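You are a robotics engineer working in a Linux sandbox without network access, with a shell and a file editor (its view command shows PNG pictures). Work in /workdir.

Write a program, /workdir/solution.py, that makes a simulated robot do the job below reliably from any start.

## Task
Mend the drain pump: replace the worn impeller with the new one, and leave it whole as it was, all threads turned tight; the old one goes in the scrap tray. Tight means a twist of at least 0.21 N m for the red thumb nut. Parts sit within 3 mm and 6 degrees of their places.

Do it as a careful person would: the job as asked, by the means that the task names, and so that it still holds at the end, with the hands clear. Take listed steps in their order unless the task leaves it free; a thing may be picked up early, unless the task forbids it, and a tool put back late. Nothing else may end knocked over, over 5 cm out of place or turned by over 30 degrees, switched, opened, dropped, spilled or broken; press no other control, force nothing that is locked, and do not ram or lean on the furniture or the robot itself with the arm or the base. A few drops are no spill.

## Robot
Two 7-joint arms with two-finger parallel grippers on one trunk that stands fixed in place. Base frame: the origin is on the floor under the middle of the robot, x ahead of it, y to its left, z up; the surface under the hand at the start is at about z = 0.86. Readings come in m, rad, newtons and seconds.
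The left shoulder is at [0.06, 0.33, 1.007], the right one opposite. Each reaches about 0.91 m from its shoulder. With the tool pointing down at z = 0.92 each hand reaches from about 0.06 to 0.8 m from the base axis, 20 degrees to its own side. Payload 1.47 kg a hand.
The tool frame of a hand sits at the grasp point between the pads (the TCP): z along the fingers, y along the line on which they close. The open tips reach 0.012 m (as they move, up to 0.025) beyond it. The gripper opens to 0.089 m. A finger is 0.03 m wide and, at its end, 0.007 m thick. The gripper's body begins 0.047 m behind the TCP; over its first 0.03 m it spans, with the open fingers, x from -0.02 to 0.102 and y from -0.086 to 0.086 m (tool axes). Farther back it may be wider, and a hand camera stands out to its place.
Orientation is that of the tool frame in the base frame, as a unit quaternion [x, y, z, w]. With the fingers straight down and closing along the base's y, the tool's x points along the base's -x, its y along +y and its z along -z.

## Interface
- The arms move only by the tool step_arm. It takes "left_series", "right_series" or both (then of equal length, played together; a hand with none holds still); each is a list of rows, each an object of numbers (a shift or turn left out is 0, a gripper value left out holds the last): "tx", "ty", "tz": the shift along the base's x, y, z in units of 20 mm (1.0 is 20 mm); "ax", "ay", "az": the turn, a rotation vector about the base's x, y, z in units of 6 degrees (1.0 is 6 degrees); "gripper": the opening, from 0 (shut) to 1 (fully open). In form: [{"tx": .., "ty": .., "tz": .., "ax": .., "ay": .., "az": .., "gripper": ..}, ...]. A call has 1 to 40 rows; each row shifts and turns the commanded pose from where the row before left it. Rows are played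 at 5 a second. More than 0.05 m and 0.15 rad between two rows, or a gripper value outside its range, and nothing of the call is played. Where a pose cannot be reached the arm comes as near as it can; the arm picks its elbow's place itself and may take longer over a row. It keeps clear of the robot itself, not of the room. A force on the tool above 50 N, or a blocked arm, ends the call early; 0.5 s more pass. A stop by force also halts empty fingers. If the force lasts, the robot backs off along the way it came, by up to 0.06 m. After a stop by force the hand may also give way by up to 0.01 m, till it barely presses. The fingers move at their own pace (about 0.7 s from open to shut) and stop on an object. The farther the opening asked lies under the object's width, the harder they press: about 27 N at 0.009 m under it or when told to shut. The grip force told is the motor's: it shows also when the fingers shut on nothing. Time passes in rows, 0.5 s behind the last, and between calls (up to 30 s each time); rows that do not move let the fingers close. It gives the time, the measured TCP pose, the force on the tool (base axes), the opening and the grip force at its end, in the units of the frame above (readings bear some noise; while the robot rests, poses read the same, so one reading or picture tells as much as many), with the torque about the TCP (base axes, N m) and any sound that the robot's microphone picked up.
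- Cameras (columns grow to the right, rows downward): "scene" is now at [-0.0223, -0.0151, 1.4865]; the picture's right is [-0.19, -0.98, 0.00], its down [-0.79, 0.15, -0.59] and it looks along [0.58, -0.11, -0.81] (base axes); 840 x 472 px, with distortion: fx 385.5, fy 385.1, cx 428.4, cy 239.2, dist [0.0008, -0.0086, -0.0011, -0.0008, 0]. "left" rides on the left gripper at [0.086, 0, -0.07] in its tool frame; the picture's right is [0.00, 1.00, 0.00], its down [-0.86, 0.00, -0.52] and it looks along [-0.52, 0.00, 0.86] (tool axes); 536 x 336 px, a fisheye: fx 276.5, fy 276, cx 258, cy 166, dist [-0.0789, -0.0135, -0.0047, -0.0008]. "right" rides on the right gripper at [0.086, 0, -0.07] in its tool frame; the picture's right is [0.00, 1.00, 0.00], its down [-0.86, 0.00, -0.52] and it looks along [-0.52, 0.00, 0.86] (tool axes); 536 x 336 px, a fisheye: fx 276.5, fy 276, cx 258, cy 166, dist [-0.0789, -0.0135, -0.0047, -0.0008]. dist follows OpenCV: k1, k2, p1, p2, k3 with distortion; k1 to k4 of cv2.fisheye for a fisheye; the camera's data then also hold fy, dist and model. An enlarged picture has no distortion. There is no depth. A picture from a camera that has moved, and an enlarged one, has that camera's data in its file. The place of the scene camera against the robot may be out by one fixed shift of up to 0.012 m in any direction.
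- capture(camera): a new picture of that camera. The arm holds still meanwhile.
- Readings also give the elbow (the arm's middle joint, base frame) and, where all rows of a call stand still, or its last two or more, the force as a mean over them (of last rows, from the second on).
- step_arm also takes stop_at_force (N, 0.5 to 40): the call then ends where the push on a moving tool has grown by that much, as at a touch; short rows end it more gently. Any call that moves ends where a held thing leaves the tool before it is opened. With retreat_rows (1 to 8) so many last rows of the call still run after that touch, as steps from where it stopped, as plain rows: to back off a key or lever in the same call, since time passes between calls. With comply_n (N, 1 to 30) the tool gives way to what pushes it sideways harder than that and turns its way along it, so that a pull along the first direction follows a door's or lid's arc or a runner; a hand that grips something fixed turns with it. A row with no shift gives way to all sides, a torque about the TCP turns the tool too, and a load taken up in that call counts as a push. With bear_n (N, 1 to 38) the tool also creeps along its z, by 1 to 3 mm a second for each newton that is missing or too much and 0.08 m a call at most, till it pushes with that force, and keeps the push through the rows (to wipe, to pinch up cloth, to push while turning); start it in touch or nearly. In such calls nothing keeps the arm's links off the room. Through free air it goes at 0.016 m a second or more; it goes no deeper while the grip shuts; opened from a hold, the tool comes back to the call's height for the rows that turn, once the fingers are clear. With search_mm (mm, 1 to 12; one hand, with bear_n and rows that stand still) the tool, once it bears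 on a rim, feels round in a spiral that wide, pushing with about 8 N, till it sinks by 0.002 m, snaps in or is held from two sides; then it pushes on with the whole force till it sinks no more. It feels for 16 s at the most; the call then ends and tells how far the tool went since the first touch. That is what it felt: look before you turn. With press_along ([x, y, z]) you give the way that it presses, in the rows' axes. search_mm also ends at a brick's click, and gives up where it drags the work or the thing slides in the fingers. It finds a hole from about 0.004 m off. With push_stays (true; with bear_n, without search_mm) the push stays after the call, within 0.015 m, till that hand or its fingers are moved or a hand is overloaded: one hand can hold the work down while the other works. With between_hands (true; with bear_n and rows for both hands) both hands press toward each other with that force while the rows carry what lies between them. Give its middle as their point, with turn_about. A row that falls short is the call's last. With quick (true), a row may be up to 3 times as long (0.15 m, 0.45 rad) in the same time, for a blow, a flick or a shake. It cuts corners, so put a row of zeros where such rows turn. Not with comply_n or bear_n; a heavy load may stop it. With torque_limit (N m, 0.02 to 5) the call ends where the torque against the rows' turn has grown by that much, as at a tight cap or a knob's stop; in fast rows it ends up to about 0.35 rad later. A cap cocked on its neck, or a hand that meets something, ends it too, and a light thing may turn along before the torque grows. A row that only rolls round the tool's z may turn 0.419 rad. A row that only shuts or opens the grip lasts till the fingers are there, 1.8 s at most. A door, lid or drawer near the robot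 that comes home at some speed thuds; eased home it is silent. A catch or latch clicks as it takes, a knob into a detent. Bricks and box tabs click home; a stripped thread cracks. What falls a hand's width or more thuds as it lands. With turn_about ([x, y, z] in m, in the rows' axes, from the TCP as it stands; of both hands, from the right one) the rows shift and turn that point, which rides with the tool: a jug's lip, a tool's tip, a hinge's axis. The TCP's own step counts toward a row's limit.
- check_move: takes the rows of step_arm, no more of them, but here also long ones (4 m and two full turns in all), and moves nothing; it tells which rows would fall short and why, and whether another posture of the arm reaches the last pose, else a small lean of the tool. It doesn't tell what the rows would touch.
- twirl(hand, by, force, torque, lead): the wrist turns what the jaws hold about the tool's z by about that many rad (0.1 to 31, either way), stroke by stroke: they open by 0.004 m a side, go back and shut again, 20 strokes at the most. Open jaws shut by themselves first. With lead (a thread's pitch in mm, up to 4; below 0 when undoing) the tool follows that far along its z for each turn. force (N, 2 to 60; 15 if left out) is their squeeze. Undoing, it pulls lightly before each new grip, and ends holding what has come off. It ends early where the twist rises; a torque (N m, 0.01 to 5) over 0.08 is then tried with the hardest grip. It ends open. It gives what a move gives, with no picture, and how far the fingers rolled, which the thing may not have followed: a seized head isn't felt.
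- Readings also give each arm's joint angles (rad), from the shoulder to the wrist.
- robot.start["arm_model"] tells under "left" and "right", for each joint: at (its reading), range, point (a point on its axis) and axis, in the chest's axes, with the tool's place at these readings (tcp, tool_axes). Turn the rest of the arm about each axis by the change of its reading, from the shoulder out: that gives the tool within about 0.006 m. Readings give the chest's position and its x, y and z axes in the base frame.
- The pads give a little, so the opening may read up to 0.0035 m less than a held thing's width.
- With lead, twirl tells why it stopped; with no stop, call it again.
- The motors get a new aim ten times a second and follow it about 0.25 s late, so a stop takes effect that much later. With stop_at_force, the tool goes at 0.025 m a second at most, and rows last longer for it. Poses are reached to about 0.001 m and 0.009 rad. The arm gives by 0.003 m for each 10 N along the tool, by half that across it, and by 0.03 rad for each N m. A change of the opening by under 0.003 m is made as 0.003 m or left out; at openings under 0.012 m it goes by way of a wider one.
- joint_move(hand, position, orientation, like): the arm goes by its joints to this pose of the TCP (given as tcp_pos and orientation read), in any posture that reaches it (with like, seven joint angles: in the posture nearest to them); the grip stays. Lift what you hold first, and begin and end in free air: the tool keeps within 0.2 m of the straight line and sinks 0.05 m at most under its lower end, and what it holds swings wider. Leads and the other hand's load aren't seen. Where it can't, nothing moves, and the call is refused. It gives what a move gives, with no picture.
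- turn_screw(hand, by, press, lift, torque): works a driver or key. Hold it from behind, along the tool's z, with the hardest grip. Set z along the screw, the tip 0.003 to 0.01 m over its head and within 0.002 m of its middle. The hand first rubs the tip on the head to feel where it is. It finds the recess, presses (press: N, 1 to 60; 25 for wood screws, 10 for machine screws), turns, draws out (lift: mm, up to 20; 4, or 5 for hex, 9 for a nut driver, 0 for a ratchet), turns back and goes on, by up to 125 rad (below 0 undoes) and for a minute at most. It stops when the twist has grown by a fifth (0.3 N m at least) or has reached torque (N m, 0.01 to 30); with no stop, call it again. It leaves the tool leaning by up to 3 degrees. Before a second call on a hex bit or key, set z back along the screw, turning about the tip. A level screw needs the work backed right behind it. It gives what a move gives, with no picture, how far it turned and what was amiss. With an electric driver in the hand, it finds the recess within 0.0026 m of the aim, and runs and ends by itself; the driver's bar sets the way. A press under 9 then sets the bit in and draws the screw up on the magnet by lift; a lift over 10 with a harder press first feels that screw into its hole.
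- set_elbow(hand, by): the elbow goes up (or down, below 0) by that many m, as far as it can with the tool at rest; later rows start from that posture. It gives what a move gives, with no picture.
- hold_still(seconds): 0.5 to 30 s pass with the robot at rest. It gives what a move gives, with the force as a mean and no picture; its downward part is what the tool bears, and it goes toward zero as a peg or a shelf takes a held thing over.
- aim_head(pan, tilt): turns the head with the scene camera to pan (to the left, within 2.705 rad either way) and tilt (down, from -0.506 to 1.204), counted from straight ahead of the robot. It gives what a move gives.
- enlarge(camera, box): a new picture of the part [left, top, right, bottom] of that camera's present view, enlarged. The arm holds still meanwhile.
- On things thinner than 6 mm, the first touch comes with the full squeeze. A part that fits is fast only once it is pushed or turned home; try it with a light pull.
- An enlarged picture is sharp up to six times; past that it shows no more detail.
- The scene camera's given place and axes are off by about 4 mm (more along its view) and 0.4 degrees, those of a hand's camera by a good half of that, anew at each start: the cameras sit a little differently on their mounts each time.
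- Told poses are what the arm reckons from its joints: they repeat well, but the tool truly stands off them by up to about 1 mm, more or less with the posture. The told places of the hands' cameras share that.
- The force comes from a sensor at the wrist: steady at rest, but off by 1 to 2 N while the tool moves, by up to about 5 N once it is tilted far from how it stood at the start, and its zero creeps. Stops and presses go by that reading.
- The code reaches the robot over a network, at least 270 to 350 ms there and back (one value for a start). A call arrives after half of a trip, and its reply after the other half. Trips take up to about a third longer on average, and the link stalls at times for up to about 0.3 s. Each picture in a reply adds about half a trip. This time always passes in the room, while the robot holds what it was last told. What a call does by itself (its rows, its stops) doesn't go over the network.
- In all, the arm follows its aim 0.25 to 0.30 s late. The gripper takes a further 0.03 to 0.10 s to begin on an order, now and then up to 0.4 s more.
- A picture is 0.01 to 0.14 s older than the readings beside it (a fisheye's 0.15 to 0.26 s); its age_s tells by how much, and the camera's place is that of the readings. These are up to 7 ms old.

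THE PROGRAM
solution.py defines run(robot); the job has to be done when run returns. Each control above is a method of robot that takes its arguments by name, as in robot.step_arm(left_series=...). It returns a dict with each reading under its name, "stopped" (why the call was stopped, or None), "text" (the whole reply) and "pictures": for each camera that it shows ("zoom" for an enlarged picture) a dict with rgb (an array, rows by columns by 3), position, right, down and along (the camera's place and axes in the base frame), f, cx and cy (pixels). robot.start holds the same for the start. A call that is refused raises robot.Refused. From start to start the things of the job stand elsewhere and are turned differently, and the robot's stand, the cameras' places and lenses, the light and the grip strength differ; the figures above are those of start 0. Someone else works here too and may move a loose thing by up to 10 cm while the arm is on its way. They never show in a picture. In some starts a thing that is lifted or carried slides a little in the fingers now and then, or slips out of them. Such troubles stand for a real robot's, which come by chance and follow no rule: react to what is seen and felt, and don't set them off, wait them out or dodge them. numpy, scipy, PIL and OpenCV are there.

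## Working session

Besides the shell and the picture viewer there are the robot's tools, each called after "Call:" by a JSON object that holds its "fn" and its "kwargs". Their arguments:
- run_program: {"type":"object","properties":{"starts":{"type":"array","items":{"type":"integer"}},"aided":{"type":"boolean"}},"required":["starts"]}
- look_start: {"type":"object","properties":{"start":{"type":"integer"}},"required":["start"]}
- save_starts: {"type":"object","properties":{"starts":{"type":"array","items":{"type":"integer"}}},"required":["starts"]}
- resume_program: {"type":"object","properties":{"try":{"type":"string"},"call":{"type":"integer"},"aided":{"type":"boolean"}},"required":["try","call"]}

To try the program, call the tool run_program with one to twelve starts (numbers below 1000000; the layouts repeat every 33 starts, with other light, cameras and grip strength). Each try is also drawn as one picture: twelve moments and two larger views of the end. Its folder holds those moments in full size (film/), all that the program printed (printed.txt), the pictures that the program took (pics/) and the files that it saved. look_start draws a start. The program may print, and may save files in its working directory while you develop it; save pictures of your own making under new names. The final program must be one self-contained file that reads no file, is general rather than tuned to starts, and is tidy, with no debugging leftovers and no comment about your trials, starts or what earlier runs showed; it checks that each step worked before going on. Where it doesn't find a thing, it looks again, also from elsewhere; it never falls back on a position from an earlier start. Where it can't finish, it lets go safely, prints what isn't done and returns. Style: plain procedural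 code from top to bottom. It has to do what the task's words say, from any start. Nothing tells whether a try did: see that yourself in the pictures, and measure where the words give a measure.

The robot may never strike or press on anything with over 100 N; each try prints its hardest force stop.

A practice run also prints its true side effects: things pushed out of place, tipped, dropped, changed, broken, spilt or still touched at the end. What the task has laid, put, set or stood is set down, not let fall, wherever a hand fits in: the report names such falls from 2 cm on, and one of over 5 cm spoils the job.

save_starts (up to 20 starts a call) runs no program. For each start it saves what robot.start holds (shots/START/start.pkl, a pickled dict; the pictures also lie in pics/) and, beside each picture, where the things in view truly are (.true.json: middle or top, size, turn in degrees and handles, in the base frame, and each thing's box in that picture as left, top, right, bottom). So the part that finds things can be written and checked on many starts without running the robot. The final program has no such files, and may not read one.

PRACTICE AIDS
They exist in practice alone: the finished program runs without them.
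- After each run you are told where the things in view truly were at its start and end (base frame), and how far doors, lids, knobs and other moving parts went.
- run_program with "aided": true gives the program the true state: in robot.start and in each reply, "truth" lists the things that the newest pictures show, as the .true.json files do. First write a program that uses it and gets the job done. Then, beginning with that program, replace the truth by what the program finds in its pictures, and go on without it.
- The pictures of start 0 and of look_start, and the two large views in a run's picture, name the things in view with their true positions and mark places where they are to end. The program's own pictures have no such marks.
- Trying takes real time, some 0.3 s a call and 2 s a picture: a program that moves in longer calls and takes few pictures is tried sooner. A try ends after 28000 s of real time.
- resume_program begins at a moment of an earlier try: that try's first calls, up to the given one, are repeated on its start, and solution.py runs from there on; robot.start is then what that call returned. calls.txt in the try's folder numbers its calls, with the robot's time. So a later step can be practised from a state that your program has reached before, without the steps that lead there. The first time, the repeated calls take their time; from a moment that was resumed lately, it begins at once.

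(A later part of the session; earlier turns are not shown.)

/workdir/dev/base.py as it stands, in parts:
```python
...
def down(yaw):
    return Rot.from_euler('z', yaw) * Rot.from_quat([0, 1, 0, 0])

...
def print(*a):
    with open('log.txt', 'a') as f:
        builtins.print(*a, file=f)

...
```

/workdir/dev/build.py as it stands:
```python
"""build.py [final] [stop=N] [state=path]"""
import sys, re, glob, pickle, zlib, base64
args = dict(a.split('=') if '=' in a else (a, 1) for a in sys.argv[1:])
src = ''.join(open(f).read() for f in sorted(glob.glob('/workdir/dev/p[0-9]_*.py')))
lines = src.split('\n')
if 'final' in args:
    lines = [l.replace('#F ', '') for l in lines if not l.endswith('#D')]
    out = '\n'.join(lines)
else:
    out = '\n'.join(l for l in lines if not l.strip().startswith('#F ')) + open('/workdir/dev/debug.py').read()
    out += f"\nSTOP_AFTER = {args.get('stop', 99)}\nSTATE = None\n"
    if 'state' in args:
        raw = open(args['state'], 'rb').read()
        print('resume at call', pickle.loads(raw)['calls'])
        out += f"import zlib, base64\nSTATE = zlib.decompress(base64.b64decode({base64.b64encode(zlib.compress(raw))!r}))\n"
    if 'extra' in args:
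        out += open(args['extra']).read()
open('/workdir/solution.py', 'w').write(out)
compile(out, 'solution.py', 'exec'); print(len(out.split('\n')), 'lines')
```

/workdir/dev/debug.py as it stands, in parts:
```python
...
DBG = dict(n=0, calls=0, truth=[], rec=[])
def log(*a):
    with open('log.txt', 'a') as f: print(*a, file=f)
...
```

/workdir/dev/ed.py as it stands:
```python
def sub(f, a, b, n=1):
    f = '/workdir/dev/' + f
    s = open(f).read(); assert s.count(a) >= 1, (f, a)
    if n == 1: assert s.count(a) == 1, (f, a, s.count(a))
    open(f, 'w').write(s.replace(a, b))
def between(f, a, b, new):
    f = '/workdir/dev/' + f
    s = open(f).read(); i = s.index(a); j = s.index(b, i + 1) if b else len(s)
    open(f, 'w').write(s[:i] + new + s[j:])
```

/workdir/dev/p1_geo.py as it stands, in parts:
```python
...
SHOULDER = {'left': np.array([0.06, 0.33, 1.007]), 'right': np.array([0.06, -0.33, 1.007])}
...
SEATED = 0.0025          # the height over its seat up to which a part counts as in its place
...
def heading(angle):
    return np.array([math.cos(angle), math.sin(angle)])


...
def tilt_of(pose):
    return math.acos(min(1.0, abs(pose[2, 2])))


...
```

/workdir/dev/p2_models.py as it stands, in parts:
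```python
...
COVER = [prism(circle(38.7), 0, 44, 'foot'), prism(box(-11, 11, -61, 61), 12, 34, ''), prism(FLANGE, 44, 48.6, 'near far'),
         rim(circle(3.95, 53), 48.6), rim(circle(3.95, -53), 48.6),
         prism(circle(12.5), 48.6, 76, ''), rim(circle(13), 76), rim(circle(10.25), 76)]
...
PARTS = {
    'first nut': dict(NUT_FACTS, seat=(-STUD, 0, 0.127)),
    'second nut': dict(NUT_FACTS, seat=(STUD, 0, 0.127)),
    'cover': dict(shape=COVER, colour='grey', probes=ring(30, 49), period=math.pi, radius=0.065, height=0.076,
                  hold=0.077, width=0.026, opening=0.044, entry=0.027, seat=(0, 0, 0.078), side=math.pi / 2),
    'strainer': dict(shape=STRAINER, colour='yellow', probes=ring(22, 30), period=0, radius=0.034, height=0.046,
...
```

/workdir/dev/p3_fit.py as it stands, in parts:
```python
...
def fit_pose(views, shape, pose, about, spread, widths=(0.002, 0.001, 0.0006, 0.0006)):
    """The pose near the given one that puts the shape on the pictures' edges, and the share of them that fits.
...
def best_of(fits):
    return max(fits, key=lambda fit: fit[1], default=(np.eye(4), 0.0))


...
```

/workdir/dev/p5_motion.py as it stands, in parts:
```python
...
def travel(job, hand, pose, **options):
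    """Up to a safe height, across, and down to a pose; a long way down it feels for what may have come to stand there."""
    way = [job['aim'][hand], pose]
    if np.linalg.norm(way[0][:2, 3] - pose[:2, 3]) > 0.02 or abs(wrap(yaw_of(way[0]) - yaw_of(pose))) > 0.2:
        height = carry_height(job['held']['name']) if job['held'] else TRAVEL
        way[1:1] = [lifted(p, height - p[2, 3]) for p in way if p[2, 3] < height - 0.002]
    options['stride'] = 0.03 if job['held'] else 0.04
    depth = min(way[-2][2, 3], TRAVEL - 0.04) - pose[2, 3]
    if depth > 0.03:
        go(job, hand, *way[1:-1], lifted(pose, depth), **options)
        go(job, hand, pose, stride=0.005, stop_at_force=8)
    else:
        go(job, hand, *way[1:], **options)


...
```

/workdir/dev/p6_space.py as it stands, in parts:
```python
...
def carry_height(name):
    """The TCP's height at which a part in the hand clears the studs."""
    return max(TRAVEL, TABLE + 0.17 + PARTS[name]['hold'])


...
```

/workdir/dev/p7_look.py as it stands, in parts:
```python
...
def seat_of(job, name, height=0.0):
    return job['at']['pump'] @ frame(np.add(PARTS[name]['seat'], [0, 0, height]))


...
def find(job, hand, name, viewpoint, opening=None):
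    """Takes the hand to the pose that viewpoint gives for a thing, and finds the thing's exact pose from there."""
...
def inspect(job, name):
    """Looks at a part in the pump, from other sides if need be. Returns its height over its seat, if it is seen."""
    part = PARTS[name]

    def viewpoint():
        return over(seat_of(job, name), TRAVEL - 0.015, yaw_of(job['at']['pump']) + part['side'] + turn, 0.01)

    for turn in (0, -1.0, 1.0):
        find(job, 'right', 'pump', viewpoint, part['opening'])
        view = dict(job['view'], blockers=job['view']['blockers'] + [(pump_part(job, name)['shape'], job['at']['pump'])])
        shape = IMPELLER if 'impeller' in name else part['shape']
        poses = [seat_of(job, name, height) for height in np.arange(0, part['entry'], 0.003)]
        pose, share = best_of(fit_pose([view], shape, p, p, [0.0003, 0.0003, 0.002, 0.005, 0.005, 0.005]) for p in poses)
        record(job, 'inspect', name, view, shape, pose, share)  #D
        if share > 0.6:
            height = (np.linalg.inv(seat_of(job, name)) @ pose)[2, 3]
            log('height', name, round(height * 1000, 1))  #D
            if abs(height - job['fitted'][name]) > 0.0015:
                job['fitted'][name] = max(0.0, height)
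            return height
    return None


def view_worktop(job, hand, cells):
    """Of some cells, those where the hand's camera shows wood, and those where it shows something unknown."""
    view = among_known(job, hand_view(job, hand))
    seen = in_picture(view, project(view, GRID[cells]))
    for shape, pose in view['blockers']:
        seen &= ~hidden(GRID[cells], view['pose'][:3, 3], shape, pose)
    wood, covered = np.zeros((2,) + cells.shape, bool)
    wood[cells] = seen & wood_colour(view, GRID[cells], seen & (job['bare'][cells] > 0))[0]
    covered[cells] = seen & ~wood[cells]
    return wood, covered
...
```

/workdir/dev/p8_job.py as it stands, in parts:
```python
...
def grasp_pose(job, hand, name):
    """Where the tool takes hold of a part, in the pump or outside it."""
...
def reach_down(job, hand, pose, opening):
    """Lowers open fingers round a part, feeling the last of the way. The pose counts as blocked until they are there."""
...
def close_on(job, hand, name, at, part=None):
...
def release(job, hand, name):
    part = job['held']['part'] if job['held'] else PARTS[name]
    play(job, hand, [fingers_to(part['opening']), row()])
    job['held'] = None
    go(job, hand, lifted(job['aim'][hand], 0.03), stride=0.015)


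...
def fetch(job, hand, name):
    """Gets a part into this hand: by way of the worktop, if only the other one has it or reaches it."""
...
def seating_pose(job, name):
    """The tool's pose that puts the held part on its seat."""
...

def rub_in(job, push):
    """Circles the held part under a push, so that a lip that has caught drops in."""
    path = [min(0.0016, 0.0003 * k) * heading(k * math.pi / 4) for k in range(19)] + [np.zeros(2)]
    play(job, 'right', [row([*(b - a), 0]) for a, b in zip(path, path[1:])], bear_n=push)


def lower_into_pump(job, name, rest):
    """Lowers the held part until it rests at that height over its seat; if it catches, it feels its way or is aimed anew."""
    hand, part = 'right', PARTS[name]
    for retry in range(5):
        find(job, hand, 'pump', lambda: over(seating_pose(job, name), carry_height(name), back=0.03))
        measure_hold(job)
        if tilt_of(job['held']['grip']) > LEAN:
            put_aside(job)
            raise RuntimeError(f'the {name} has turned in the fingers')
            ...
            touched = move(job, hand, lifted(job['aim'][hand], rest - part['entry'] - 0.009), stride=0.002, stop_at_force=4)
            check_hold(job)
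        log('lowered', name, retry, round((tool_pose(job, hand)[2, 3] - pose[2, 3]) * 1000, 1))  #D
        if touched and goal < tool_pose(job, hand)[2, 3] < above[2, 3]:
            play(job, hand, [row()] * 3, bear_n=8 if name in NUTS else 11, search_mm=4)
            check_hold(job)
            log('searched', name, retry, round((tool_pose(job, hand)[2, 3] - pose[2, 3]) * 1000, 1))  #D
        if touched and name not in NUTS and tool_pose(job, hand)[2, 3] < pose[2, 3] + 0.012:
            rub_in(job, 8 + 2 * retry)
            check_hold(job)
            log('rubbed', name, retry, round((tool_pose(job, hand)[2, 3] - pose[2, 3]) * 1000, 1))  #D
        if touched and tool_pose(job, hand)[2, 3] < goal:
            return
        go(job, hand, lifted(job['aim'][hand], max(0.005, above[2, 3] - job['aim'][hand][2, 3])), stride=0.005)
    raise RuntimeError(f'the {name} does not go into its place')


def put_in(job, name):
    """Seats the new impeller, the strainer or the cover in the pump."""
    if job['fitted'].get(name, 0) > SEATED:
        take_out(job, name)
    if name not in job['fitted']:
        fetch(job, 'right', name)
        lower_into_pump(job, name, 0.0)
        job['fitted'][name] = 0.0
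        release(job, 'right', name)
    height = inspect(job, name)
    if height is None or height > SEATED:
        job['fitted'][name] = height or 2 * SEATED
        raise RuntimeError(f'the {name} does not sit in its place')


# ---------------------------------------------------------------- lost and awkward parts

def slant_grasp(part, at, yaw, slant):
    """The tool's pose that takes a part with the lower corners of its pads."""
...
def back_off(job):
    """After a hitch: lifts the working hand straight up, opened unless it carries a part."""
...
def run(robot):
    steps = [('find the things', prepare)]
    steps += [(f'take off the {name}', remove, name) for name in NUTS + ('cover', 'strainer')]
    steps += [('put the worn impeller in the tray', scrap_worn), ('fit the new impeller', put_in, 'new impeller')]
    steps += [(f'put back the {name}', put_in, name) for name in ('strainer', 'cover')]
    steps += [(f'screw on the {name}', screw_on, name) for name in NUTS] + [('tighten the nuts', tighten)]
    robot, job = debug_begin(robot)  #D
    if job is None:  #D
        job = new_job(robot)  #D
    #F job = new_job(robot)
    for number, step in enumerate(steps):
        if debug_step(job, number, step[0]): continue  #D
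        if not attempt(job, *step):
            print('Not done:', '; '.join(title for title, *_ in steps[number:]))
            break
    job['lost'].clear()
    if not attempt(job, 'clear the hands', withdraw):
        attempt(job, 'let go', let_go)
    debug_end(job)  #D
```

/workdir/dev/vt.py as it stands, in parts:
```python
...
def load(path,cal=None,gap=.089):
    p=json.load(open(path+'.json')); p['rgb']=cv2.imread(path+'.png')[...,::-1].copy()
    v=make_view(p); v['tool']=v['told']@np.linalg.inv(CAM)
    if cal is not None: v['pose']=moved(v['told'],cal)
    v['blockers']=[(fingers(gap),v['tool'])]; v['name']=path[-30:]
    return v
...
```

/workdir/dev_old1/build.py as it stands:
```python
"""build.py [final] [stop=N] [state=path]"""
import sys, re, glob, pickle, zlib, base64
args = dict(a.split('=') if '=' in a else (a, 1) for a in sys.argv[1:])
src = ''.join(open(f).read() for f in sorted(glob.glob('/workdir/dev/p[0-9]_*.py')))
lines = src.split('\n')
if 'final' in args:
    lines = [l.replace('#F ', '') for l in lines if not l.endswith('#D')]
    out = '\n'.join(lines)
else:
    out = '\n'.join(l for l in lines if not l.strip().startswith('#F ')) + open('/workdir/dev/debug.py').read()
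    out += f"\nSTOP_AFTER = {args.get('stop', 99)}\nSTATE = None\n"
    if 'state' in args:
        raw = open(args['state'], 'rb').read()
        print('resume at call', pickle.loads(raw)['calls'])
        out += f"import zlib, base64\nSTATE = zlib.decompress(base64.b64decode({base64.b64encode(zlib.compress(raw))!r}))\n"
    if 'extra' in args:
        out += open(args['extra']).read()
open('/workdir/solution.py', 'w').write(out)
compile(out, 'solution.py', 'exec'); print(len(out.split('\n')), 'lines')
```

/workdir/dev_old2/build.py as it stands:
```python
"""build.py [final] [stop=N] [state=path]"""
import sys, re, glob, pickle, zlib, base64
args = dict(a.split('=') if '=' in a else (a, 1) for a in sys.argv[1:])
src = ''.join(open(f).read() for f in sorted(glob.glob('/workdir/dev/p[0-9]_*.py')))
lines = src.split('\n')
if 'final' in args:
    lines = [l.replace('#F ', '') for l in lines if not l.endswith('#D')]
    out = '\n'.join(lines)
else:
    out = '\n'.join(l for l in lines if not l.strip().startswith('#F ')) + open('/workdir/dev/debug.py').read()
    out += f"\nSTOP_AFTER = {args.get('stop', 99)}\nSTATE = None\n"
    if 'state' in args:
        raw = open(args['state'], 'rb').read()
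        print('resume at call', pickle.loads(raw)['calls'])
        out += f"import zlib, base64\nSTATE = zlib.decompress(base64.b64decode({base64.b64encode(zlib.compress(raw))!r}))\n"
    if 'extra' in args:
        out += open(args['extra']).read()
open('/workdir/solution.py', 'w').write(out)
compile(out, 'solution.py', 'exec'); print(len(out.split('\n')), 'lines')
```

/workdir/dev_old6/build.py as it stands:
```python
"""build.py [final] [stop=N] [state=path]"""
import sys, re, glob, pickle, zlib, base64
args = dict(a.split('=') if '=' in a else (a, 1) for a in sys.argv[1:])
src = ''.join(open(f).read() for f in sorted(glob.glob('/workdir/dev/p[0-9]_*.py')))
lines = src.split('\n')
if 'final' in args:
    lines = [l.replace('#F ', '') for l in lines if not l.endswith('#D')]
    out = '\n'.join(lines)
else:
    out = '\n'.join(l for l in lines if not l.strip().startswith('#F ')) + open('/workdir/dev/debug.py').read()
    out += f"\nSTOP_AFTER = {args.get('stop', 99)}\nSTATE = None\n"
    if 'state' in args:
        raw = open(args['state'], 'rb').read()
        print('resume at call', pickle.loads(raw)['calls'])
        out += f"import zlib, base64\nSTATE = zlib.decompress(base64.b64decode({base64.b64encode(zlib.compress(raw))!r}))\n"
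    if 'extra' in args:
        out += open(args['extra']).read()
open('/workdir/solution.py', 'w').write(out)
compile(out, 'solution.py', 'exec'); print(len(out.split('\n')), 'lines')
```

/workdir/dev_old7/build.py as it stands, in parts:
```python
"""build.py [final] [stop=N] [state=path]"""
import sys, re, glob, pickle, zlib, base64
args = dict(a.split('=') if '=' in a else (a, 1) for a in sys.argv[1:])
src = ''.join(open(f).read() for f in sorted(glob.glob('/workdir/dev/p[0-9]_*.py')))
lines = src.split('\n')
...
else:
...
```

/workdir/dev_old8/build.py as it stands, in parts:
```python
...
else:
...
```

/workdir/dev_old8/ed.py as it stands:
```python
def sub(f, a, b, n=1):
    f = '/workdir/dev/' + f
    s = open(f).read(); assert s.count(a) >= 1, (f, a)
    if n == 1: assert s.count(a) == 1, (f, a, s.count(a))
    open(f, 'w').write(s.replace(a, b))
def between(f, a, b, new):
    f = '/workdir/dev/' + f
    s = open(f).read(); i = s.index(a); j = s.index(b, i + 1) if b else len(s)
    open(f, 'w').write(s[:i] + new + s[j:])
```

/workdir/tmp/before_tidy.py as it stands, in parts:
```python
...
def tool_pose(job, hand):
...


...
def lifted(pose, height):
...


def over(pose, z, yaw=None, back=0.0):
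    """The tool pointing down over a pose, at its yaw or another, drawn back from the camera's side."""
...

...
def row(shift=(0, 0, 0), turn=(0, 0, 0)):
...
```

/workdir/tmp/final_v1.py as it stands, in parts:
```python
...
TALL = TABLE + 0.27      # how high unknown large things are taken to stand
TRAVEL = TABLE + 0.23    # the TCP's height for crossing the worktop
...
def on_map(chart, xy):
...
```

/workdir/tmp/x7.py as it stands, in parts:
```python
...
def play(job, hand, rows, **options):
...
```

```bash
cd /workdir; cat > tmp/e.py <<'EOF'
from ed import *
between('p8_job.py', 'def rub_in', 'def lower_into_pump', '''def rub_in(job, name, extra_push=0):
    """Circles the gripped part under a push, so that a lip that has caught drops in. The tall cover needs a light one."""
    push, radius = (3.5, 0.0028) if name == 'cover' else (8, 0.0016)
    path = [radius * min(1, 0.19 * k) * heading(k * math.pi / 4) for k in range(19)] + [np.zeros(2)]
    play(job, 'right', [row([*(b - a), 0]) for a, b in zip(path, path[1:])], bear_n=push + extra_push)


''')
sub('p8_job.py', 'rub_in(job, 8 + 2 * retry)', 'rub_in(job, name, 2 * retry)')
sub('p8_job.py', '''

# ---------------------------------------------------------------- lost and awkward parts''', '''

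def close_pump(job):
    """Puts the cover on, and eases it quite home if its lip has caught on the strainer's foot."""
    name, part = 'cover', PARTS['cover']
    put_in(job, name)
    for _ in range(5):
        if cover_is_home(job):
            return
        reach_down(job, 'right', grasp_pose(job, 'right', name), part['opening'])
        close_on(job, 'right', name, seat_of(job, name))
        rub_in(job, name)
        release(job, 'right', name)
        put_in(job, name)


# ---------------------------------------------------------------- lost and awkward parts''')
sub('p8_job.py', '''    steps += [(f'put back the {name}', put_in, name) for name in ('strainer', 'cover')]
''', '''    steps += [('put back the strainer', put_in, 'strainer'), ('put back the cover', close_pump)]
''')
sub('p7_look.py', '''                job['fitted'][name] = max(0.0, height)
            return height
    return None
''', '''                job['fitted'][name] = max(0.0, height)
            job['view'] = view
            return height
    return None


def cover_is_home(job):
    """Whether the picture in which it was just inspected shows the cover level and all the way down."""
    seat = seat_of(job, 'cover')
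    poses = [lifted(seat, height) for height in (0, 0.001, 0.002)]
    pose = best_of(fit_pose([job['view']], COVER, p, p, [0.0005, 0.0005, 0.002, 0.02, 0.02, 0.01]) for p in poses)[0]
    log('home cover', round(math.degrees(tilt_of(pose)), 2), round((pose - seat)[2, 3] * 1000, 1))  #D
    return tilt_of(pose) < 0.012 and (pose - seat)[2, 3] < 0.0014
''')
# the check of a seat as a step of its own
sub('p8_job.py', '''        release(job, 'right', name)
    height = inspect(job, name)
    if height is None or height > SEATED:
        job['fitted'][name] = height or 2 * SEATED
''', '''        release(job, 'right', name)
    check_seat(job, name)


def check_seat(job, name):
    height = inspect(job, name)
    if height is None or height > SEATED:
        job['fitted'][name] = height or 2 * SEATED
''')
sub('p8_job.py', '''        release(job, 'right', name)
        put_in(job, name)
''', '''        release(job, 'right', name)
        check_seat(job, name)
''')
EOF
cd dev; PYTHONPATH=. python ../tmp/e.py; cd ..; cat > tmp/x8.py <<'EOF'

_debug_begin = debug_begin
def debug_begin(robot):
    p, job = _debug_begin(robot)
    job['now'] = robot.start
    for h in SHOULDER: job['aim'][h] = tool_pose(job, h)
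    job['working'] = 'right'; job['fitted']['cover'] = 0.0
    release(job, 'right', 'cover')
    return p, job
EOF
python dev/build.py stop=8 state=runs/051_start415/state8.pkl extra=tmp/x8.py; grep "inspect new imp.*truetilt=3" runs/0[345]*/log.txt | cut -c1-190
```

```text
resume at call 307
2003 lines
runs/032_start259/log.txt:  <33> inspect new impeller share=0.76 at=[468.7, -139.6, 932.8] yaw=-97.3 tilt=0.3 err=[-0.2, -0.6, 1.8] dyaw=-1.3 truetilt=3
runs/032_start259/log.txt:  <35> inspect new impeller share=0.80 at=[469.0, -139.7, 932.7] yaw=-97.3 tilt=0.3 err=[0.1, -0.6, 1.7] dyaw=-1.3 truetilt=3
```

Call:
{"fn": "resume_program", "kwargs": {"try": "051_start415", "call": 362, "aided": true}}

```text
start 415: the program ran to its end; ended at 807 s after 14 calls; force stops 0; side effects: none; picture: runs/056_start415/film.png
truly, at the start (base frame, m): drain pump motor middle [0.548, -0.065, 0.934], turned -84.0 degrees; new impeller middle [0.557, 0.281, 0.877], turned 99.0 degrees; pump cover middle [0.537, -0.066, 0.976], turned -84.0 degrees; red thumb nut middle [0.542, -0.013, 0.995], turned -84.0 degrees; red thumb nut middle [0.554, -0.118, 0.995], turned -84.0 degrees; drain scrap top [0.586, 0.12, 0.864], turned 82.0 degrees; pump leaflet middle [0.501, -0.406, 0.993], turned -89.0 degrees
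truly, at the end (base frame, m): drain pump motor middle [0.548, -0.066, 0.934], turned -83.0 degrees; new impeller middle [0.548, -0.065, 0.943], turned -21.0 degrees; pump cover middle [0.538, -0.067, 0.976], turned -83.0 degrees; red thumb nut middle [0.451, 0.037, 0.868], turned -97.0 degrees; red thumb nut middle [0.396, 0.029, 0.868], turned -166.0 degrees; worn impeller middle [0.586, 0.118, 0.877], turned 166.0 degrees; drain scrap top [0.586, 0.12, 0.864], turned 82.0 degrees; pump leaflet middle [0.501, -0.406, 0.993], turned -89.0 degrees
truly, parts that move: button press ram slides from 0 (shut) to 92 (open) mm: -0 at the start, -0 to -0 on the way, -0 at the end
```

```bash
cd /workdir; grep -E "home cover|inspect|bear_n" runs/056_start415/log.txt | cut -c1-170; grep -E "^height new|TROUBLE" runs/032_start259/log.txt | cut -c1-120; python dev/build.py
```

```text
  <2> inspect cover share=0.70 at=[548.7, -65.9, 939.0] yaw=-83.0 tilt=0.4 err=[0.3, -1.5, -0.0] dyaw=0.0 truetilt=1
home cover 1.07 1.9
  [315] t=795 r n=19 p=[548.6, -66.3, 1015.2] yaw=16.7 e=[0.0, 0.0, 0.0] F=[0.3, 0.8, 1.9] T=[-0.23, 0.13, 0.04] g=25.5 {'bear_n': 3.5} 
  <4> inspect cover share=0.85 at=[549.1, -66.3, 938.4] yaw=-83.4 tilt=0.0 err=[0.7, -0.6, 0.4] dyaw=-0.4 truetilt=0
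home cover 0.05 0.5
height new impeller 2.7
!!!!! TROUBLE fit the new impeller the new impeller does not sit in its place ['put_in:1321']
height new impeller 2.6
height new impeller 0.2
1992 lines
```

```bash
cd /workdir; cat > tmp/x9.py <<'EOF'

_debug_begin = debug_begin
def debug_begin(robot):
    p, job = _debug_begin(robot)
    job['now'] = robot.start
    job['aim']['right'] = tool_pose(job, 'right')
    back_off(job)
    return p, job
_play = play
def play(job, hand, rows, **options):
    out = _play(job, hand, rows, **options)
    for cam in ('scene', hand):
        job['robot'].capture(camera=cam)
        ts = [(t['centre'], t['yaw'], t.get('size')) for t in DBG['truth'] if 'leaflet' in t['name']]
        if ts: break
    log('LEAF', ts, job['now'][hand + '_elbow'])
    return out
def screw_on(job, name):
    fetch(job, 'right', name)
    find(job, 'right', 'pump', lambda: over(seating_pose(job, name), carry_height(name), back=0.03))
def withdraw(job): pass
EOF
python dev/build.py stop=10 state=runs/051_start408/state10.pkl extra=tmp/x9.py
```

```text
resume at call 420
2015 lines
```

Call:
{"fn": "resume_program", "kwargs": {"try": "050_start408", "call": 402, "aided": true}}

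```text
start 408: the program ran to its end; ended at 1077 s after 118 calls; force stops 0; side effects: drain nut1 is still touched; picture: runs/057_start408/film.png
truly, at the start (base frame, m): drain pump motor middle [0.523, -0.169, 0.934], turned -80.0 degrees; new impeller middle [0.394, 0.041, 0.877], turned 88.0 degrees; pump cover middle [0.512, -0.171, 0.976], turned -80.0 degrees; red thumb nut middle [0.514, -0.117, 0.995], turned -80.0 degrees; red thumb nut middle [0.532, -0.221, 0.995], turned -80.0 degrees; drain scrap top [0.535, 0.06, 0.864], turned 90.0 degrees; spares dish middle [0.394, 0.041, 0.866], turned 88.0 degrees; scrap tray middle [0.535, 0.06, 0.866], turned 90.0 degrees; button back middle [0.618, -0.066, 0.862], turned 90.0 degrees; button back middle [0.629, -0.021, 0.862], turned 90.0 degrees; silver bangle middle [0.65, 0.09, 0.864], turned 90.0 degrees; button back middle [0.647, -0.099, 0.862], turned 90.0 degrees; pump leaflet middle [0.432, -0.598, 0.993], turned -85.0 degrees; button back middle [0.626, -0.156, 0.862], turned 90.0 degrees
truly, at the end (base frame, m): drain pump motor middle [0.522, -0.169, 0.934], turned -80.0 degrees; new impeller middle [0.522, -0.168, 0.943], turned 102.0 degrees; pump cover middle [0.512, -0.171, 0.976], turned -80.0 degrees; red thumb nut middle [0.512, -0.117, 0.995], turned -34.0 degrees; red thumb nut middle [0.527, -0.192, 1.072], turned -150.0 degrees; worn impeller middle [0.536, 0.06, 0.877], turned 157.0 degrees; drain scrap top [0.535, 0.06, 0.864], turned 90.0 degrees; button back middle [0.626, -0.156, 0.862], turned 90.0 degrees; button back middle [0.647, -0.099, 0.862], turned 90.0 degrees; button back middle [0.618, -0.066, 0.862], turned 90.0 degrees; cloth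 button shell middle [0.681, -0.133, 0.862], turned 90.0 degrees; empty bobbin middle [0.69, -0.25, 0.866], turned 90.0 degrees; empty bobbin middle [0.69, -0.285, 0.866], turned 90.0 degrees; button back middle [0.629, -0.021, 0.862], turned 90.0 degrees; empty bobbin middle [0.69, -0.32, 0.866], turned 90.0 degrees; cloth button shell middle [0.672, -0.048, 0.862], turned 90.0 degrees
truly, parts that move: button press ram slides from 0 (shut) to 92 (open) mm: -0 at the start, -0 to -0 on the way, -0 at the end
```

```bash
cd /workdir; grep -vE "fallen|DROP" runs/057_start408/log.txt | sed -E 's/ e=\[[^]]*\]//; s/ T=\[[^]]*\]//; s/t=[0-9]+ //' | awk '/^LEAF/{k=$2 $3 $4 $5; if(k!=o) print; o=k; next} {print}' | cut -c1-135 | head -48
```

```text
  [421] r n=2 p=[372.2, -308.7, 932.4] yaw=63.9 F=[-0.4, -0.5, 1.3] g=44.4  
LEAF [([0.432, -0.598, 0.993], -85.0, [0.42, 0.193, 0.265])] [-0.0351, -0.3578, 1.2878]
  [423] r n=12 p=[372.1, -308.7, 1089.6] yaw=63.9 F=[-0.3, -0.5, 0.3] g=44.4 {'stop_at_force': 12} 
===== step 10 screw on the second nut calls=424 t=904.8 wall=19
  [425] r n=4 p=[356.4, -300.1, 1089.7] yaw=36.0 F=[0.1, -0.5, 0.6] g=38.4  
  <1> glance second nut share=0.08 at=[356.9, -301.3, 860.0] yaw=79.9 tilt=0.0 err=[-99.1, 40.7, 0.0] dyaw=55.9 truetilt=0
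  [428] r n=4 p=[326.2, -303.0, 1140.4] yaw=5.5 F=[-0.4, -0.4, 0.8] g=38.4  
  <2> scan second nut share=0.88 at=[455.0, -342.8, 860.5] yaw=79.9 tilt=0.0 err=[-1.0, -0.8, 0.5] dyaw=55.9 truetilt=0
  [431] r n=11 p=[455.4, -342.6, 1089.8] yaw=95.7 F=[-0.3, -0.5, 0.6] g=38.4  
  <3> glance second nut share=0.99 at=[455.3, -342.3, 860.4] yaw=79.9 tilt=0.0 err=[-0.7, -0.3, 0.4] dyaw=55.9 truetilt=0
arm room second nut -0.016
  [434] r n=23 p=[458.0, -322.9, 1105.5] yaw=-93.4 F=[-0.5, -0.7, 0.1] g=70.4  
LEAF [([0.415, -0.597, 0.993], -81.0, [0.42, 0.193, 0.265])] [0.0339, -0.322, 1.303]
  [437] r n=12 p=[315.9, -337.9, 1105.2] yaw=-1.3 F=[-0.4, -0.5, 0.5] g=70.4  
  [440] r n=12 p=[274.8, -356.7, 1105.4] yaw=90.0 F=[-0.2, -0.3, 0.6] g=70.4  
  [443] r n=5 p=[454.8, -303.9, 1105.9] yaw=89.8 F=[-0.6, -0.6, 0.7] g=70.4  
  [446] r n=12 p=[316.1, -338.6, 1105.9] yaw=-1.9 F=[-0.4, 0.0, 0.5] g=70.4  
arm room second nut -0.016
option 0.0092 [ 0.455 -0.344  0.89 ] twist 92 slant -15
  [450] r n=12 p=[454.8, -344.2, 1090.9] yaw=90.2 F=[-0.6, -0.5, 0.5] g=70.4  
LEAF [([0.42, -0.597, 0.993], -82.0, [0.42, 0.193, 0.265])] [0.0388, -0.42, 1.29]
  [452] r n=2 p=[454.9, -344.1, 1050.2] yaw=90.1 S=-15 F=[-0.7, -0.8, 0.5] g=38.4  
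  [454] r n=28 p=[455.6, -343.2, 915.6] yaw=90.0 S=-15 F=[-0.2, -0.8, 0.2] g=38.4 {'stop_at_force': 8} 
  [456] r n=5 p=[455.1, -344.3, 891.4] yaw=90.0 S=-15 F=[-0.7, -0.7, 0.6] g=38.4 {'stop_at_force': 6} 
  [458] r n=2 p=[455.2, -343.8, 891.5] yaw=90.0 S=-15 F=[-0.5, -1.0, 0.5] g=27.6  
  [460] r n=9 p=[455.1, -344.0, 917.3] yaw=90.1 S=-15 F=[-0.6, -0.9, -0.2] g=27.6 {'stop_at_force': 7} 
  [462] r n=14 p=[455.6, -343.8, 1090.7] yaw=90.0 F=[0.3, -0.3, 0.5] g=27.6  
option 0.0255 [ 0.389 -0.101  0.888] twist 115 slant -15
  [465] r n=9 p=[389.2, -101.4, 1089.9] yaw=150.0 F=[0.1, -0.8, 0.9] g=27.6  
LEAF [] [0.0768, -0.389, 1.2981]
bare 0.086 0.07 0.028
  [469] r n=2 p=[390.1, -100.9, 1050.0] yaw=149.7 S=-15 F=[-0.6, -0.2, 1.0] g=27.6  
LEAF [] [0.0649, -0.4, 1.2959]
  [472] r n=28 p=[389.8, -101.0, 912.7] yaw=149.7 S=-15 F=[-0.5, -0.2, 1.0] g=27.6 {'stop_at_force': 8} 
LEAF [] [0.076, -0.3629, 1.302]
  [475] r n=4 p=[389.8, -100.6, 893.8] yaw=150.2 S=-15 F=[-0.5, -0.4, 0.6] g=27.6 {'stop_at_force': 4} 
LEAF [] [0.0799, -0.3521, 1.303]
  [478] r n=14 p=[389.8, -100.3, 891.6] yaw=150.2 S=-15 F=[-0.7, -0.7, 1.0] g=27.6 {'stop_at_force': 3} stopped in row 6 (right hand): 
LEAF [] [0.0808, -0.3499, 1.3031]
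laid second nut [ 0.3884 -0.0996  0.8609] 1 3.3
  [481] r n=2 p=[389.8, -100.2, 891.6] yaw=150.2 S=-15 F=[-0.6, -0.7, 0.8] g=37.7  
  [484] r n=3 p=[389.3, -100.3, 921.4] yaw=150.3 S=-15 F=[-0.5, -0.9, 0.6] g=37.7  
LEAF [] [0.0742, -0.3668, 1.302]
  [487] r n=7 p=[389.1, -99.9, 1090.7] yaw=150.0 F=[-0.6, -0.2, 0.8] g=37.7  
LEAF [] [0.0731, -0.384, 1.299]
  [490] r n=25 p=[376.9, -82.5, 1104.6] yaw=-56.7 F=[-0.2, -0.6, 0.9] g=69.6  
LEAF [] [0.05, -0.354, 1.3041]
  [494] r n=12 p=[371.5, -111.6, 1104.5] yaw=35.0 F=[0.2, -0.4, 0.7] g=69.6  
```

```bash
cd /workdir; cat > tmp/e.py <<'EOF'
from ed import *
sub('p5_motion.py', '''        height = carry_height(job['held']['name']) if job['held'] else TRAVEL
''', '''        roomy = on_map(job['tall'], np.linspace(way[0][:2, 3], pose[:2, 3])).min() > 0.09
        height = carry_height(job['held']['name']) if job['held'] else TRAVEL if roomy else TALL + 0.03
''')
EOF
cd dev; PYTHONPATH=. python ../tmp/e.py; cd ..; python dev/build.py stop=10 state=runs/051_start408/state10.pkl extra=tmp/x9.py; python - <<'EOF'
import glob, pickle, sys
sys.path.insert(0,'/workdir/tmp')
from final_v1 import *
for p in sorted(glob.glob('/workdir/runs/0[45][61]_*/state5.pkl')):
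    j=pickle.load(open(p,'rb'))['job']
    print(p.split('/')[3][-3:], [int(1000*on_map(j['tall'], j['at'][n][:2,3])) for n in ('pump','tray','first nut','second nut','cover','strainer')], end='; ')
EOF
```

```text
resume at call 420
2016 lines
300 [164, 243, 280, 394, 130, 224]; 301 [172, 92, 179, 269, 207, 154]; 302 [244, 243, 280, 196, 146, 336]; 303 [263, 100, 208, 306, 380, 286]; 304 [224, 251, 200, 264, 133, 118]; 305 [204, 238, 248, 208, 147, 92]; 306 [302, 239, 220, 195, 144, 208]; 307 [184, 251, 256, 78, 129, 276]; 308 [238, 242, 104, 129, 237, 122]; 309 [216, 251, 96, 109, 300, 180]; 408 [220, 242, 189, 96, 293, 123]; 412 [140, 236, 232, 212, 268, 196]; 413 [300, 255, 215, 128, 167, 153]; 414 [204, 247, 224, 272, 117, 96]; 415 [132, 246, 236, 229, 324, 172]; 416 [296, 247, 152, 88, 236, 154]; 417 [196, 246, 328, 268, 104, 224]; 418 [216, 256, 162, 176, 296, 112]; 419 [192, 244, 357, 332, 116, 163]; 420 [132, 247, 172, 351, 288, 234]; 421 [368, 252, 255, 199, 353, 244]; 422 [176, 92, 142, 286, 187, 276]; 
```

Call:
{"fn": "resume_program", "kwargs": {"try": "050_start408", "call": 402, "aided": true}}

```text
start 408: the program ran to its end; ended at 1812 s after 513 calls; force stops 0; side effects: none; picture: runs/058_start408/film.png
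truly, at the start (base frame, m): drain pump motor middle [0.523, -0.169, 0.934], turned -80.0 degrees; new impeller middle [0.394, 0.041, 0.877], turned 88.0 degrees; pump cover middle [0.512, -0.171, 0.976], turned -80.0 degrees; red thumb nut middle [0.514, -0.117, 0.995], turned -80.0 degrees; red thumb nut middle [0.532, -0.221, 0.995], turned -80.0 degrees; drain scrap top [0.535, 0.06, 0.864], turned 90.0 degrees; spares dish middle [0.394, 0.041, 0.866], turned 88.0 degrees; scrap tray middle [0.535, 0.06, 0.866], turned 90.0 degrees; button back middle [0.618, -0.066, 0.862], turned 90.0 degrees; button back middle [0.629, -0.021, 0.862], turned 90.0 degrees; silver bangle middle [0.65, 0.09, 0.864], turned 90.0 degrees; button back middle [0.647, -0.099, 0.862], turned 90.0 degrees; pump leaflet middle [0.432, -0.598, 0.993], turned -85.0 degrees; button back middle [0.626, -0.156, 0.862], turned 90.0 degrees
truly, at the end (base frame, m): drain pump motor middle [0.522, -0.169, 0.934], turned -80.0 degrees; pump cover middle [0.512, -0.171, 0.976], turned -80.0 degrees; red thumb nut middle [0.512, -0.117, 0.995], turned -34.0 degrees; red thumb nut middle [0.456, -0.342, 0.868], turned 24.0 degrees; worn impeller middle [0.536, 0.06, 0.877], turned 157.0 degrees; drain scrap top [0.535, 0.06, 0.864], turned 90.0 degrees; scrap tray middle [0.535, 0.06, 0.866], turned 90.0 degrees; spares dish middle [0.394, 0.041, 0.866], turned 88.0 degrees; button back middle [0.629, -0.021, 0.862], turned 90.0 degrees; button back middle [0.618, -0.066, 0.862], turned 90.0 degrees; silver bangle middle [0.65, 0.09, 0.864], turned 90.0 degrees; button back middle [0.647, -0.099, 0.862], turned 90.0 degrees; cloth button shell middle [0.672, -0.048, 0.862], turned 90.0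 degrees; cloth button shell middle [0.688, -0.002, 0.862], turned 90.0 degrees; button back middle [0.626, -0.156, 0.862], turned 90.0 degrees; cloth button shell middle [0.706, -0.081, 0.862], turned 90.0 degrees
truly, parts that move: button press ram slides from 0 (shut) to 92 (open) mm: -0 at the start, -0 to -0 on the way, -0 at the end; bobbin winder power switch turns from 0 (shut) to 50 (open) degrees: -0 at the start, -0 to -0 on the way, -0 at the end; winder spindle turns from 0 (shut) to 360 (open) degrees: -0 at the start, -0 to -0 on the way, -0 at the end
screw on the second nut: the second nut is not where it seems to be
screw on the second nut: the second nut is not where it seems to be
screw on the second nut: the second nut is not where it seems to be
screw on the second nut: the second nut is not where it seems to be
screw on the second nut: the second nut is not where it seems to be
screw on the second nut: the second nut is not where it seems to be
screw on the second nut: the second nut is not where it seems to be
screw on the second nut: the second nut is not where it seems to be
screw on the second nut: the second nut is not where it seems to be
screw on the second nut: the second nut is not where it seems to be
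screw on the second nut: the second nut is not where it seems to be
screw on the second nut: the second nut is not where it seems to be
Not done: screw on the second nut; tighten the nuts
```

```bash
cd /workdir; ls; ls runs | tail -5; cat runs/058_start408/log.txt | tail -60; ls runs/058_start408
```

```text
dev
dev_old1
dev_old2
dev_old3
dev_old4
dev_old5
dev_old6
dev_old7
dev_old8
pics
runs
shots
solution.py
start0
tmp
054_start415
055_start419
056_start415
057_start408
058_start408
DROP fits 0.0 0.0 0
!!!!! TROUBLE screw on the second nut the second nut is not where it seems to be ['recover:1654', 'track_down:1137']
  [877] t=1714 r n=2 p=[633.0, -157.0, 1104.7] yaw=110.4 e=[-0.1, -0.1, -0.1] F=[0.0, -0.4, 0.4] T=[0.06, 0.0, 0.05] g=76.4  
LEAF [] [0.2371, -0.2392, 1.2279]
  [880] t=1716 r n=2 p=[633.0, -157.0, 1104.7] yaw=110.4 e=[-0.1, -0.1, -0.1] F=[-0.2, -0.8, 0.5] T=[0.11, -0.04, 0.05] g=76.4 {'stop_at_force': 12} 
LEAF [] [0.2371, -0.2392, 1.2279]
  [883] t=1724 r n=29 p=[457.7, -324.2, 1104.6] yaw=-93.8 e=[1.0, -1.8, -0.4] F=[0.0, -0.9, 1.2] T=[0.14, -0.01, 0.05] g=70.4  
LEAF [([0.432, -0.598, 0.993], -85.0, [0.42, 0.193, 0.265])] [0.0418, -0.4031, 1.2951]
  [886] t=1729 r n=16 p=[315.7, -338.2, 1104.8] yaw=-1.7 e=[0.2, -0.2, -0.2] F=[0.2, -0.7, 0.9] T=[0.1, 0.02, 0.05] g=70.4  
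LEAF [([0.432, -0.598, 0.993], -85.0, [0.42, 0.193, 0.265])] [-0.0131, -0.548, 1.196]
  [889] t=1734 r n=16 p=[276.3, -357.2, 1105.3] yaw=89.8 e=[0.8, -0.5, 0.3] F=[-0.8, -0.4, 0.9] T=[0.05, -0.11, 0.04] g=70.4  
LEAF [([0.432, -0.598, 0.993], -85.0, [0.42, 0.193, 0.265])] [0.098, -0.6127, 1.092]
  <162> fallen second nut share=0.22 at=[435.2, -329.6, 871.8] yaw=77.5 tilt=26.8 err=[-19.3, 9.2, 11.0] dyaw=53.5 truetilt=0
  <163> fallen second nut share=0.22 at=[435.2, -329.6, 871.8] yaw=77.5 tilt=26.8 err=[-19.3, 9.2, 11.0] dyaw=53.5 truetilt=0
  <164> fallen second nut share=0.22 at=[435.2, -329.6, 871.8] yaw=77.5 tilt=26.8 err=[-19.3, 9.2, 11.0] dyaw=53.5 truetilt=0
DROP fits 0.22 0.21 27
  [892] t=1741 r n=15 p=[306.0, -337.7, 1139.8] yaw=-1.8 e=[0.5, -0.0, -0.2] F=[0.0, -0.3, 0.9] T=[0.04, -0.02, 0.05] g=70.4  
LEAF [([0.432, -0.598, 0.993], -85.0, [0.42, 0.193, 0.265])] [-0.013, -0.5371, 1.2079]
  <165> scan second nut share=0.63 at=[393.6, -540.2, 868.5] yaw=-170.0 tilt=87.5 err=[-70.4, -198.9, 0.8] dyaw=166.0 truetilt=0
  <166> scan second nut share=0.55 at=[385.6, -540.9, 868.8] yaw=0.0 tilt=0.0 err=[-70.4, -198.9, 8.8] dyaw=-24.0 truetilt=0
  [895] t=1747 r n=16 p=[267.2, -364.7, 1140.3] yaw=113.0 e=[0.0, -0.9, 0.3] F=[0.1, -1.1, 0.9] T=[0.18, 0.02, 0.04] g=70.4  
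LEAF [([0.432, -0.598, 0.993], -85.0, [0.42, 0.193, 0.265])] [0.1349, -0.603, 1.0981]
  <167> scan second nut share=0.67 at=[456.3, -372.6, 872.0] yaw=-101.2 tilt=95.5 err=[1.5, -22.7, 3.2] dyaw=-125.2 truetilt=0
  <168> scan second nut share=0.55 at=[457.5, -364.7, 871.2] yaw=0.0 tilt=0.0 err=[1.5, -22.7, 11.2] dyaw=-24.0 truetilt=0
  [898] t=1756 r n=30 p=[468.5, -316.9, 1140.0] yaw=-116.4 e=[-0.3, -1.4, -0.0] F=[-0.4, -1.2, 1.1] T=[0.18, -0.06, 0.04] g=70.4  
LEAF [([0.432, -0.598, 0.993], -85.0, [0.42, 0.193, 0.265])] [0.0591, -0.3901, 1.299]
  <169> scan second nut share=0.41 at=[431.0, -332.2, 866.6] yaw=165.8 tilt=92.7 err=[-17.2, 8.0, -1.8] dyaw=141.8 truetilt=0
  <170> scan second nut share=0.34 at=[438.8, -334.0, 866.2] yaw=0.0 tilt=0.0 err=[-17.2, 8.0, 6.2] dyaw=-24.0 truetilt=0
  [901] t=1763 r n=23 p=[500.5, -277.5, 1139.9] yaw=55.5 e=[-0.3, -1.1, -0.1] F=[0.0, -0.5, 1.1] T=[0.08, -0.01, 0.04] g=70.4  
LEAF [] [0.1081, -0.4079, 1.29]
  <171> scan second nut share=0.45 at=[442.1, -357.3, 874.8] yaw=179.7 tilt=173.3 err=[-13.7, -14.4, -1.1] dyaw=155.7 truetilt=0
  <172> scan second nut share=0.38 at=[442.3, -356.4, 866.9] yaw=0.0 tilt=0.0 err=[-13.7, -14.4, 6.9] dyaw=-24.0 truetilt=0
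  [905] t=1770 r n=16 p=[256.2, -403.0, 1139.6] yaw=-59.3 e=[-0.5, 0.5, -0.4] F=[-0.2, -0.7, 0.5] T=[0.14, -0.03, 0.04] g=70.4  
LEAF [([0.432, -0.598, 0.993], -85.0, [0.42, 0.193, 0.265])] [-0.113, -0.4689, 1.2051]
  <173> scan second nut share=0.50 at=[429.1, -484.3, 878.5] yaw=179.7 tilt=157.5 err=[-27.2, -145.3, 3.1] dyaw=155.7 truetilt=0
  <174> scan second nut share=0.49 at=[428.8, -487.3, 871.1] yaw=0.0 tilt=0.0 err=[-27.2, -145.3, 11.1] dyaw=-24.0 truetilt=0
  [908] t=1774 r n=6 p=[269.9, -403.3, 1200.7] yaw=-18.9 e=[-0.1, -0.1, 0.7] F=[-0.2, -0.5, 0.8] T=[0.08, -0.04, 0.03] g=70.4  
LEAF [([0.432, -0.598, 0.993], -85.0, [0.42, 0.193, 0.265])] [-0.054, -0.5081, 1.2159]
  [910] t=1777 r n=4 p=[280.0, -519.6, 1250.0] yaw=-40.9 e=[-0.0, 0.4, 0.0] F=[-0.1, -0.5, 0.6] T=[0.09, -0.03, 0.04] g=70.4  
LEAF [([0.432, -0.598, 0.993], -85.0, [0.42, 0.193, 0.265])] [-0.037, -0.4832, 1.2431]
  <175> scan second nut share=0.51 at=[685.3, -382.7, 882.1] yaw=-174.6 tilt=154.0 err=[232.3, -42.5, 6.9] dyaw=161.4 truetilt=0
  <176> scan second nut share=0.59 at=[483.0, 15.7, 860.0] yaw=79.9 tilt=0.0 err=[-29.0, 132.7, -127.0] dyaw=113.9 truetilt=0
  [913] t=1784 r n=14 p=[271.3, 14.7, 1199.6] yaw=58.9 e=[1.3, -1.0, -0.4] F=[0.4, -0.7, 0.9] T=[0.11, 0.03, 0.04] g=70.4  
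LEAF [] [0.0861, -0.3349, 1.3031]
  [916] t=1788 r n=14 p=[471.0, 32.3, 1104.9] yaw=-52.8 e=[0.2, 0.8, -0.1] F=[0.0, -0.5, 1.1] T=[0.1, -0.02, 0.04] g=70.4  
LEAF [] [0.1289, -0.2061, 1.269]
  [920] t=1793 r n=12 p=[467.2, 3.1, 1103.9] yaw=39.4 e=[-0.3, 0.1, -1.1] F=[-0.3, -0.9, 1.4] T=[0.13, -0.05, 0.04] g=70.4  
LEAF [] [0.123, -0.2421, 1.2842]
  [924] t=1798 r n=12 p=[496.2, 0.7, 1105.3] yaw=131.0 e=[0.1, 0.1, 0.3] F=[-0.5, -0.3, 0.8] T=[0.06, -0.09, 0.03] g=70.4  
LEAF [] [0.1462, -0.226, 1.2721]
  <177> fallen second nut share=0.38 at=[536.2, 45.1, 865.5] yaw=41.5 tilt=92.4 err=[18.6, 156.4, -129.9] dyaw=75.5 truetilt=0
  <178> fallen second nut share=0.38 at=[536.2, 45.1, 865.5] yaw=41.5 tilt=92.4 err=[18.6, 156.4, -129.9] dyaw=75.5 truetilt=0
  <179> fallen second nut share=0.38 at=[536.2, 45.1, 865.5] yaw=41.5 tilt=92.4 err=[18.6, 156.4, -129.9] dyaw=75.5 truetilt=0
DROP fits 0.31 0.38 92
!!!!! TROUBLE screw on the second nut the second nut is not where it seems to be ['recover:1654', 'track_down:1137']
  [928] t=1808 r n=2 p=[496.1, 0.8, 1104.8] yaw=130.9 e=[-0.1, 0.1, -0.5] F=[-0.4, -0.4, 0.9] T=[0.07, -0.07, 0.04] g=76.4  
LEAF [] [0.146, -0.2249, 1.2719]
  [931] t=1811 r n=2 p=[496.0, 0.6, 1104.9] yaw=131.0 e=[-0.2, -0.1, -0.4] F=[-0.3, -1.0, 0.8] T=[0.17, -0.05, 0.04] g=76.4 {'stop_at_force': 12} 
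LEAF [] [0.1431, -0.2282, 1.2741]
===== end calls=933 t=1810.7 wall=1802
calls.txt
film
film.png
log.txt
pics
printed.txt
rec.pkl
solution.py
state10.pkl
```

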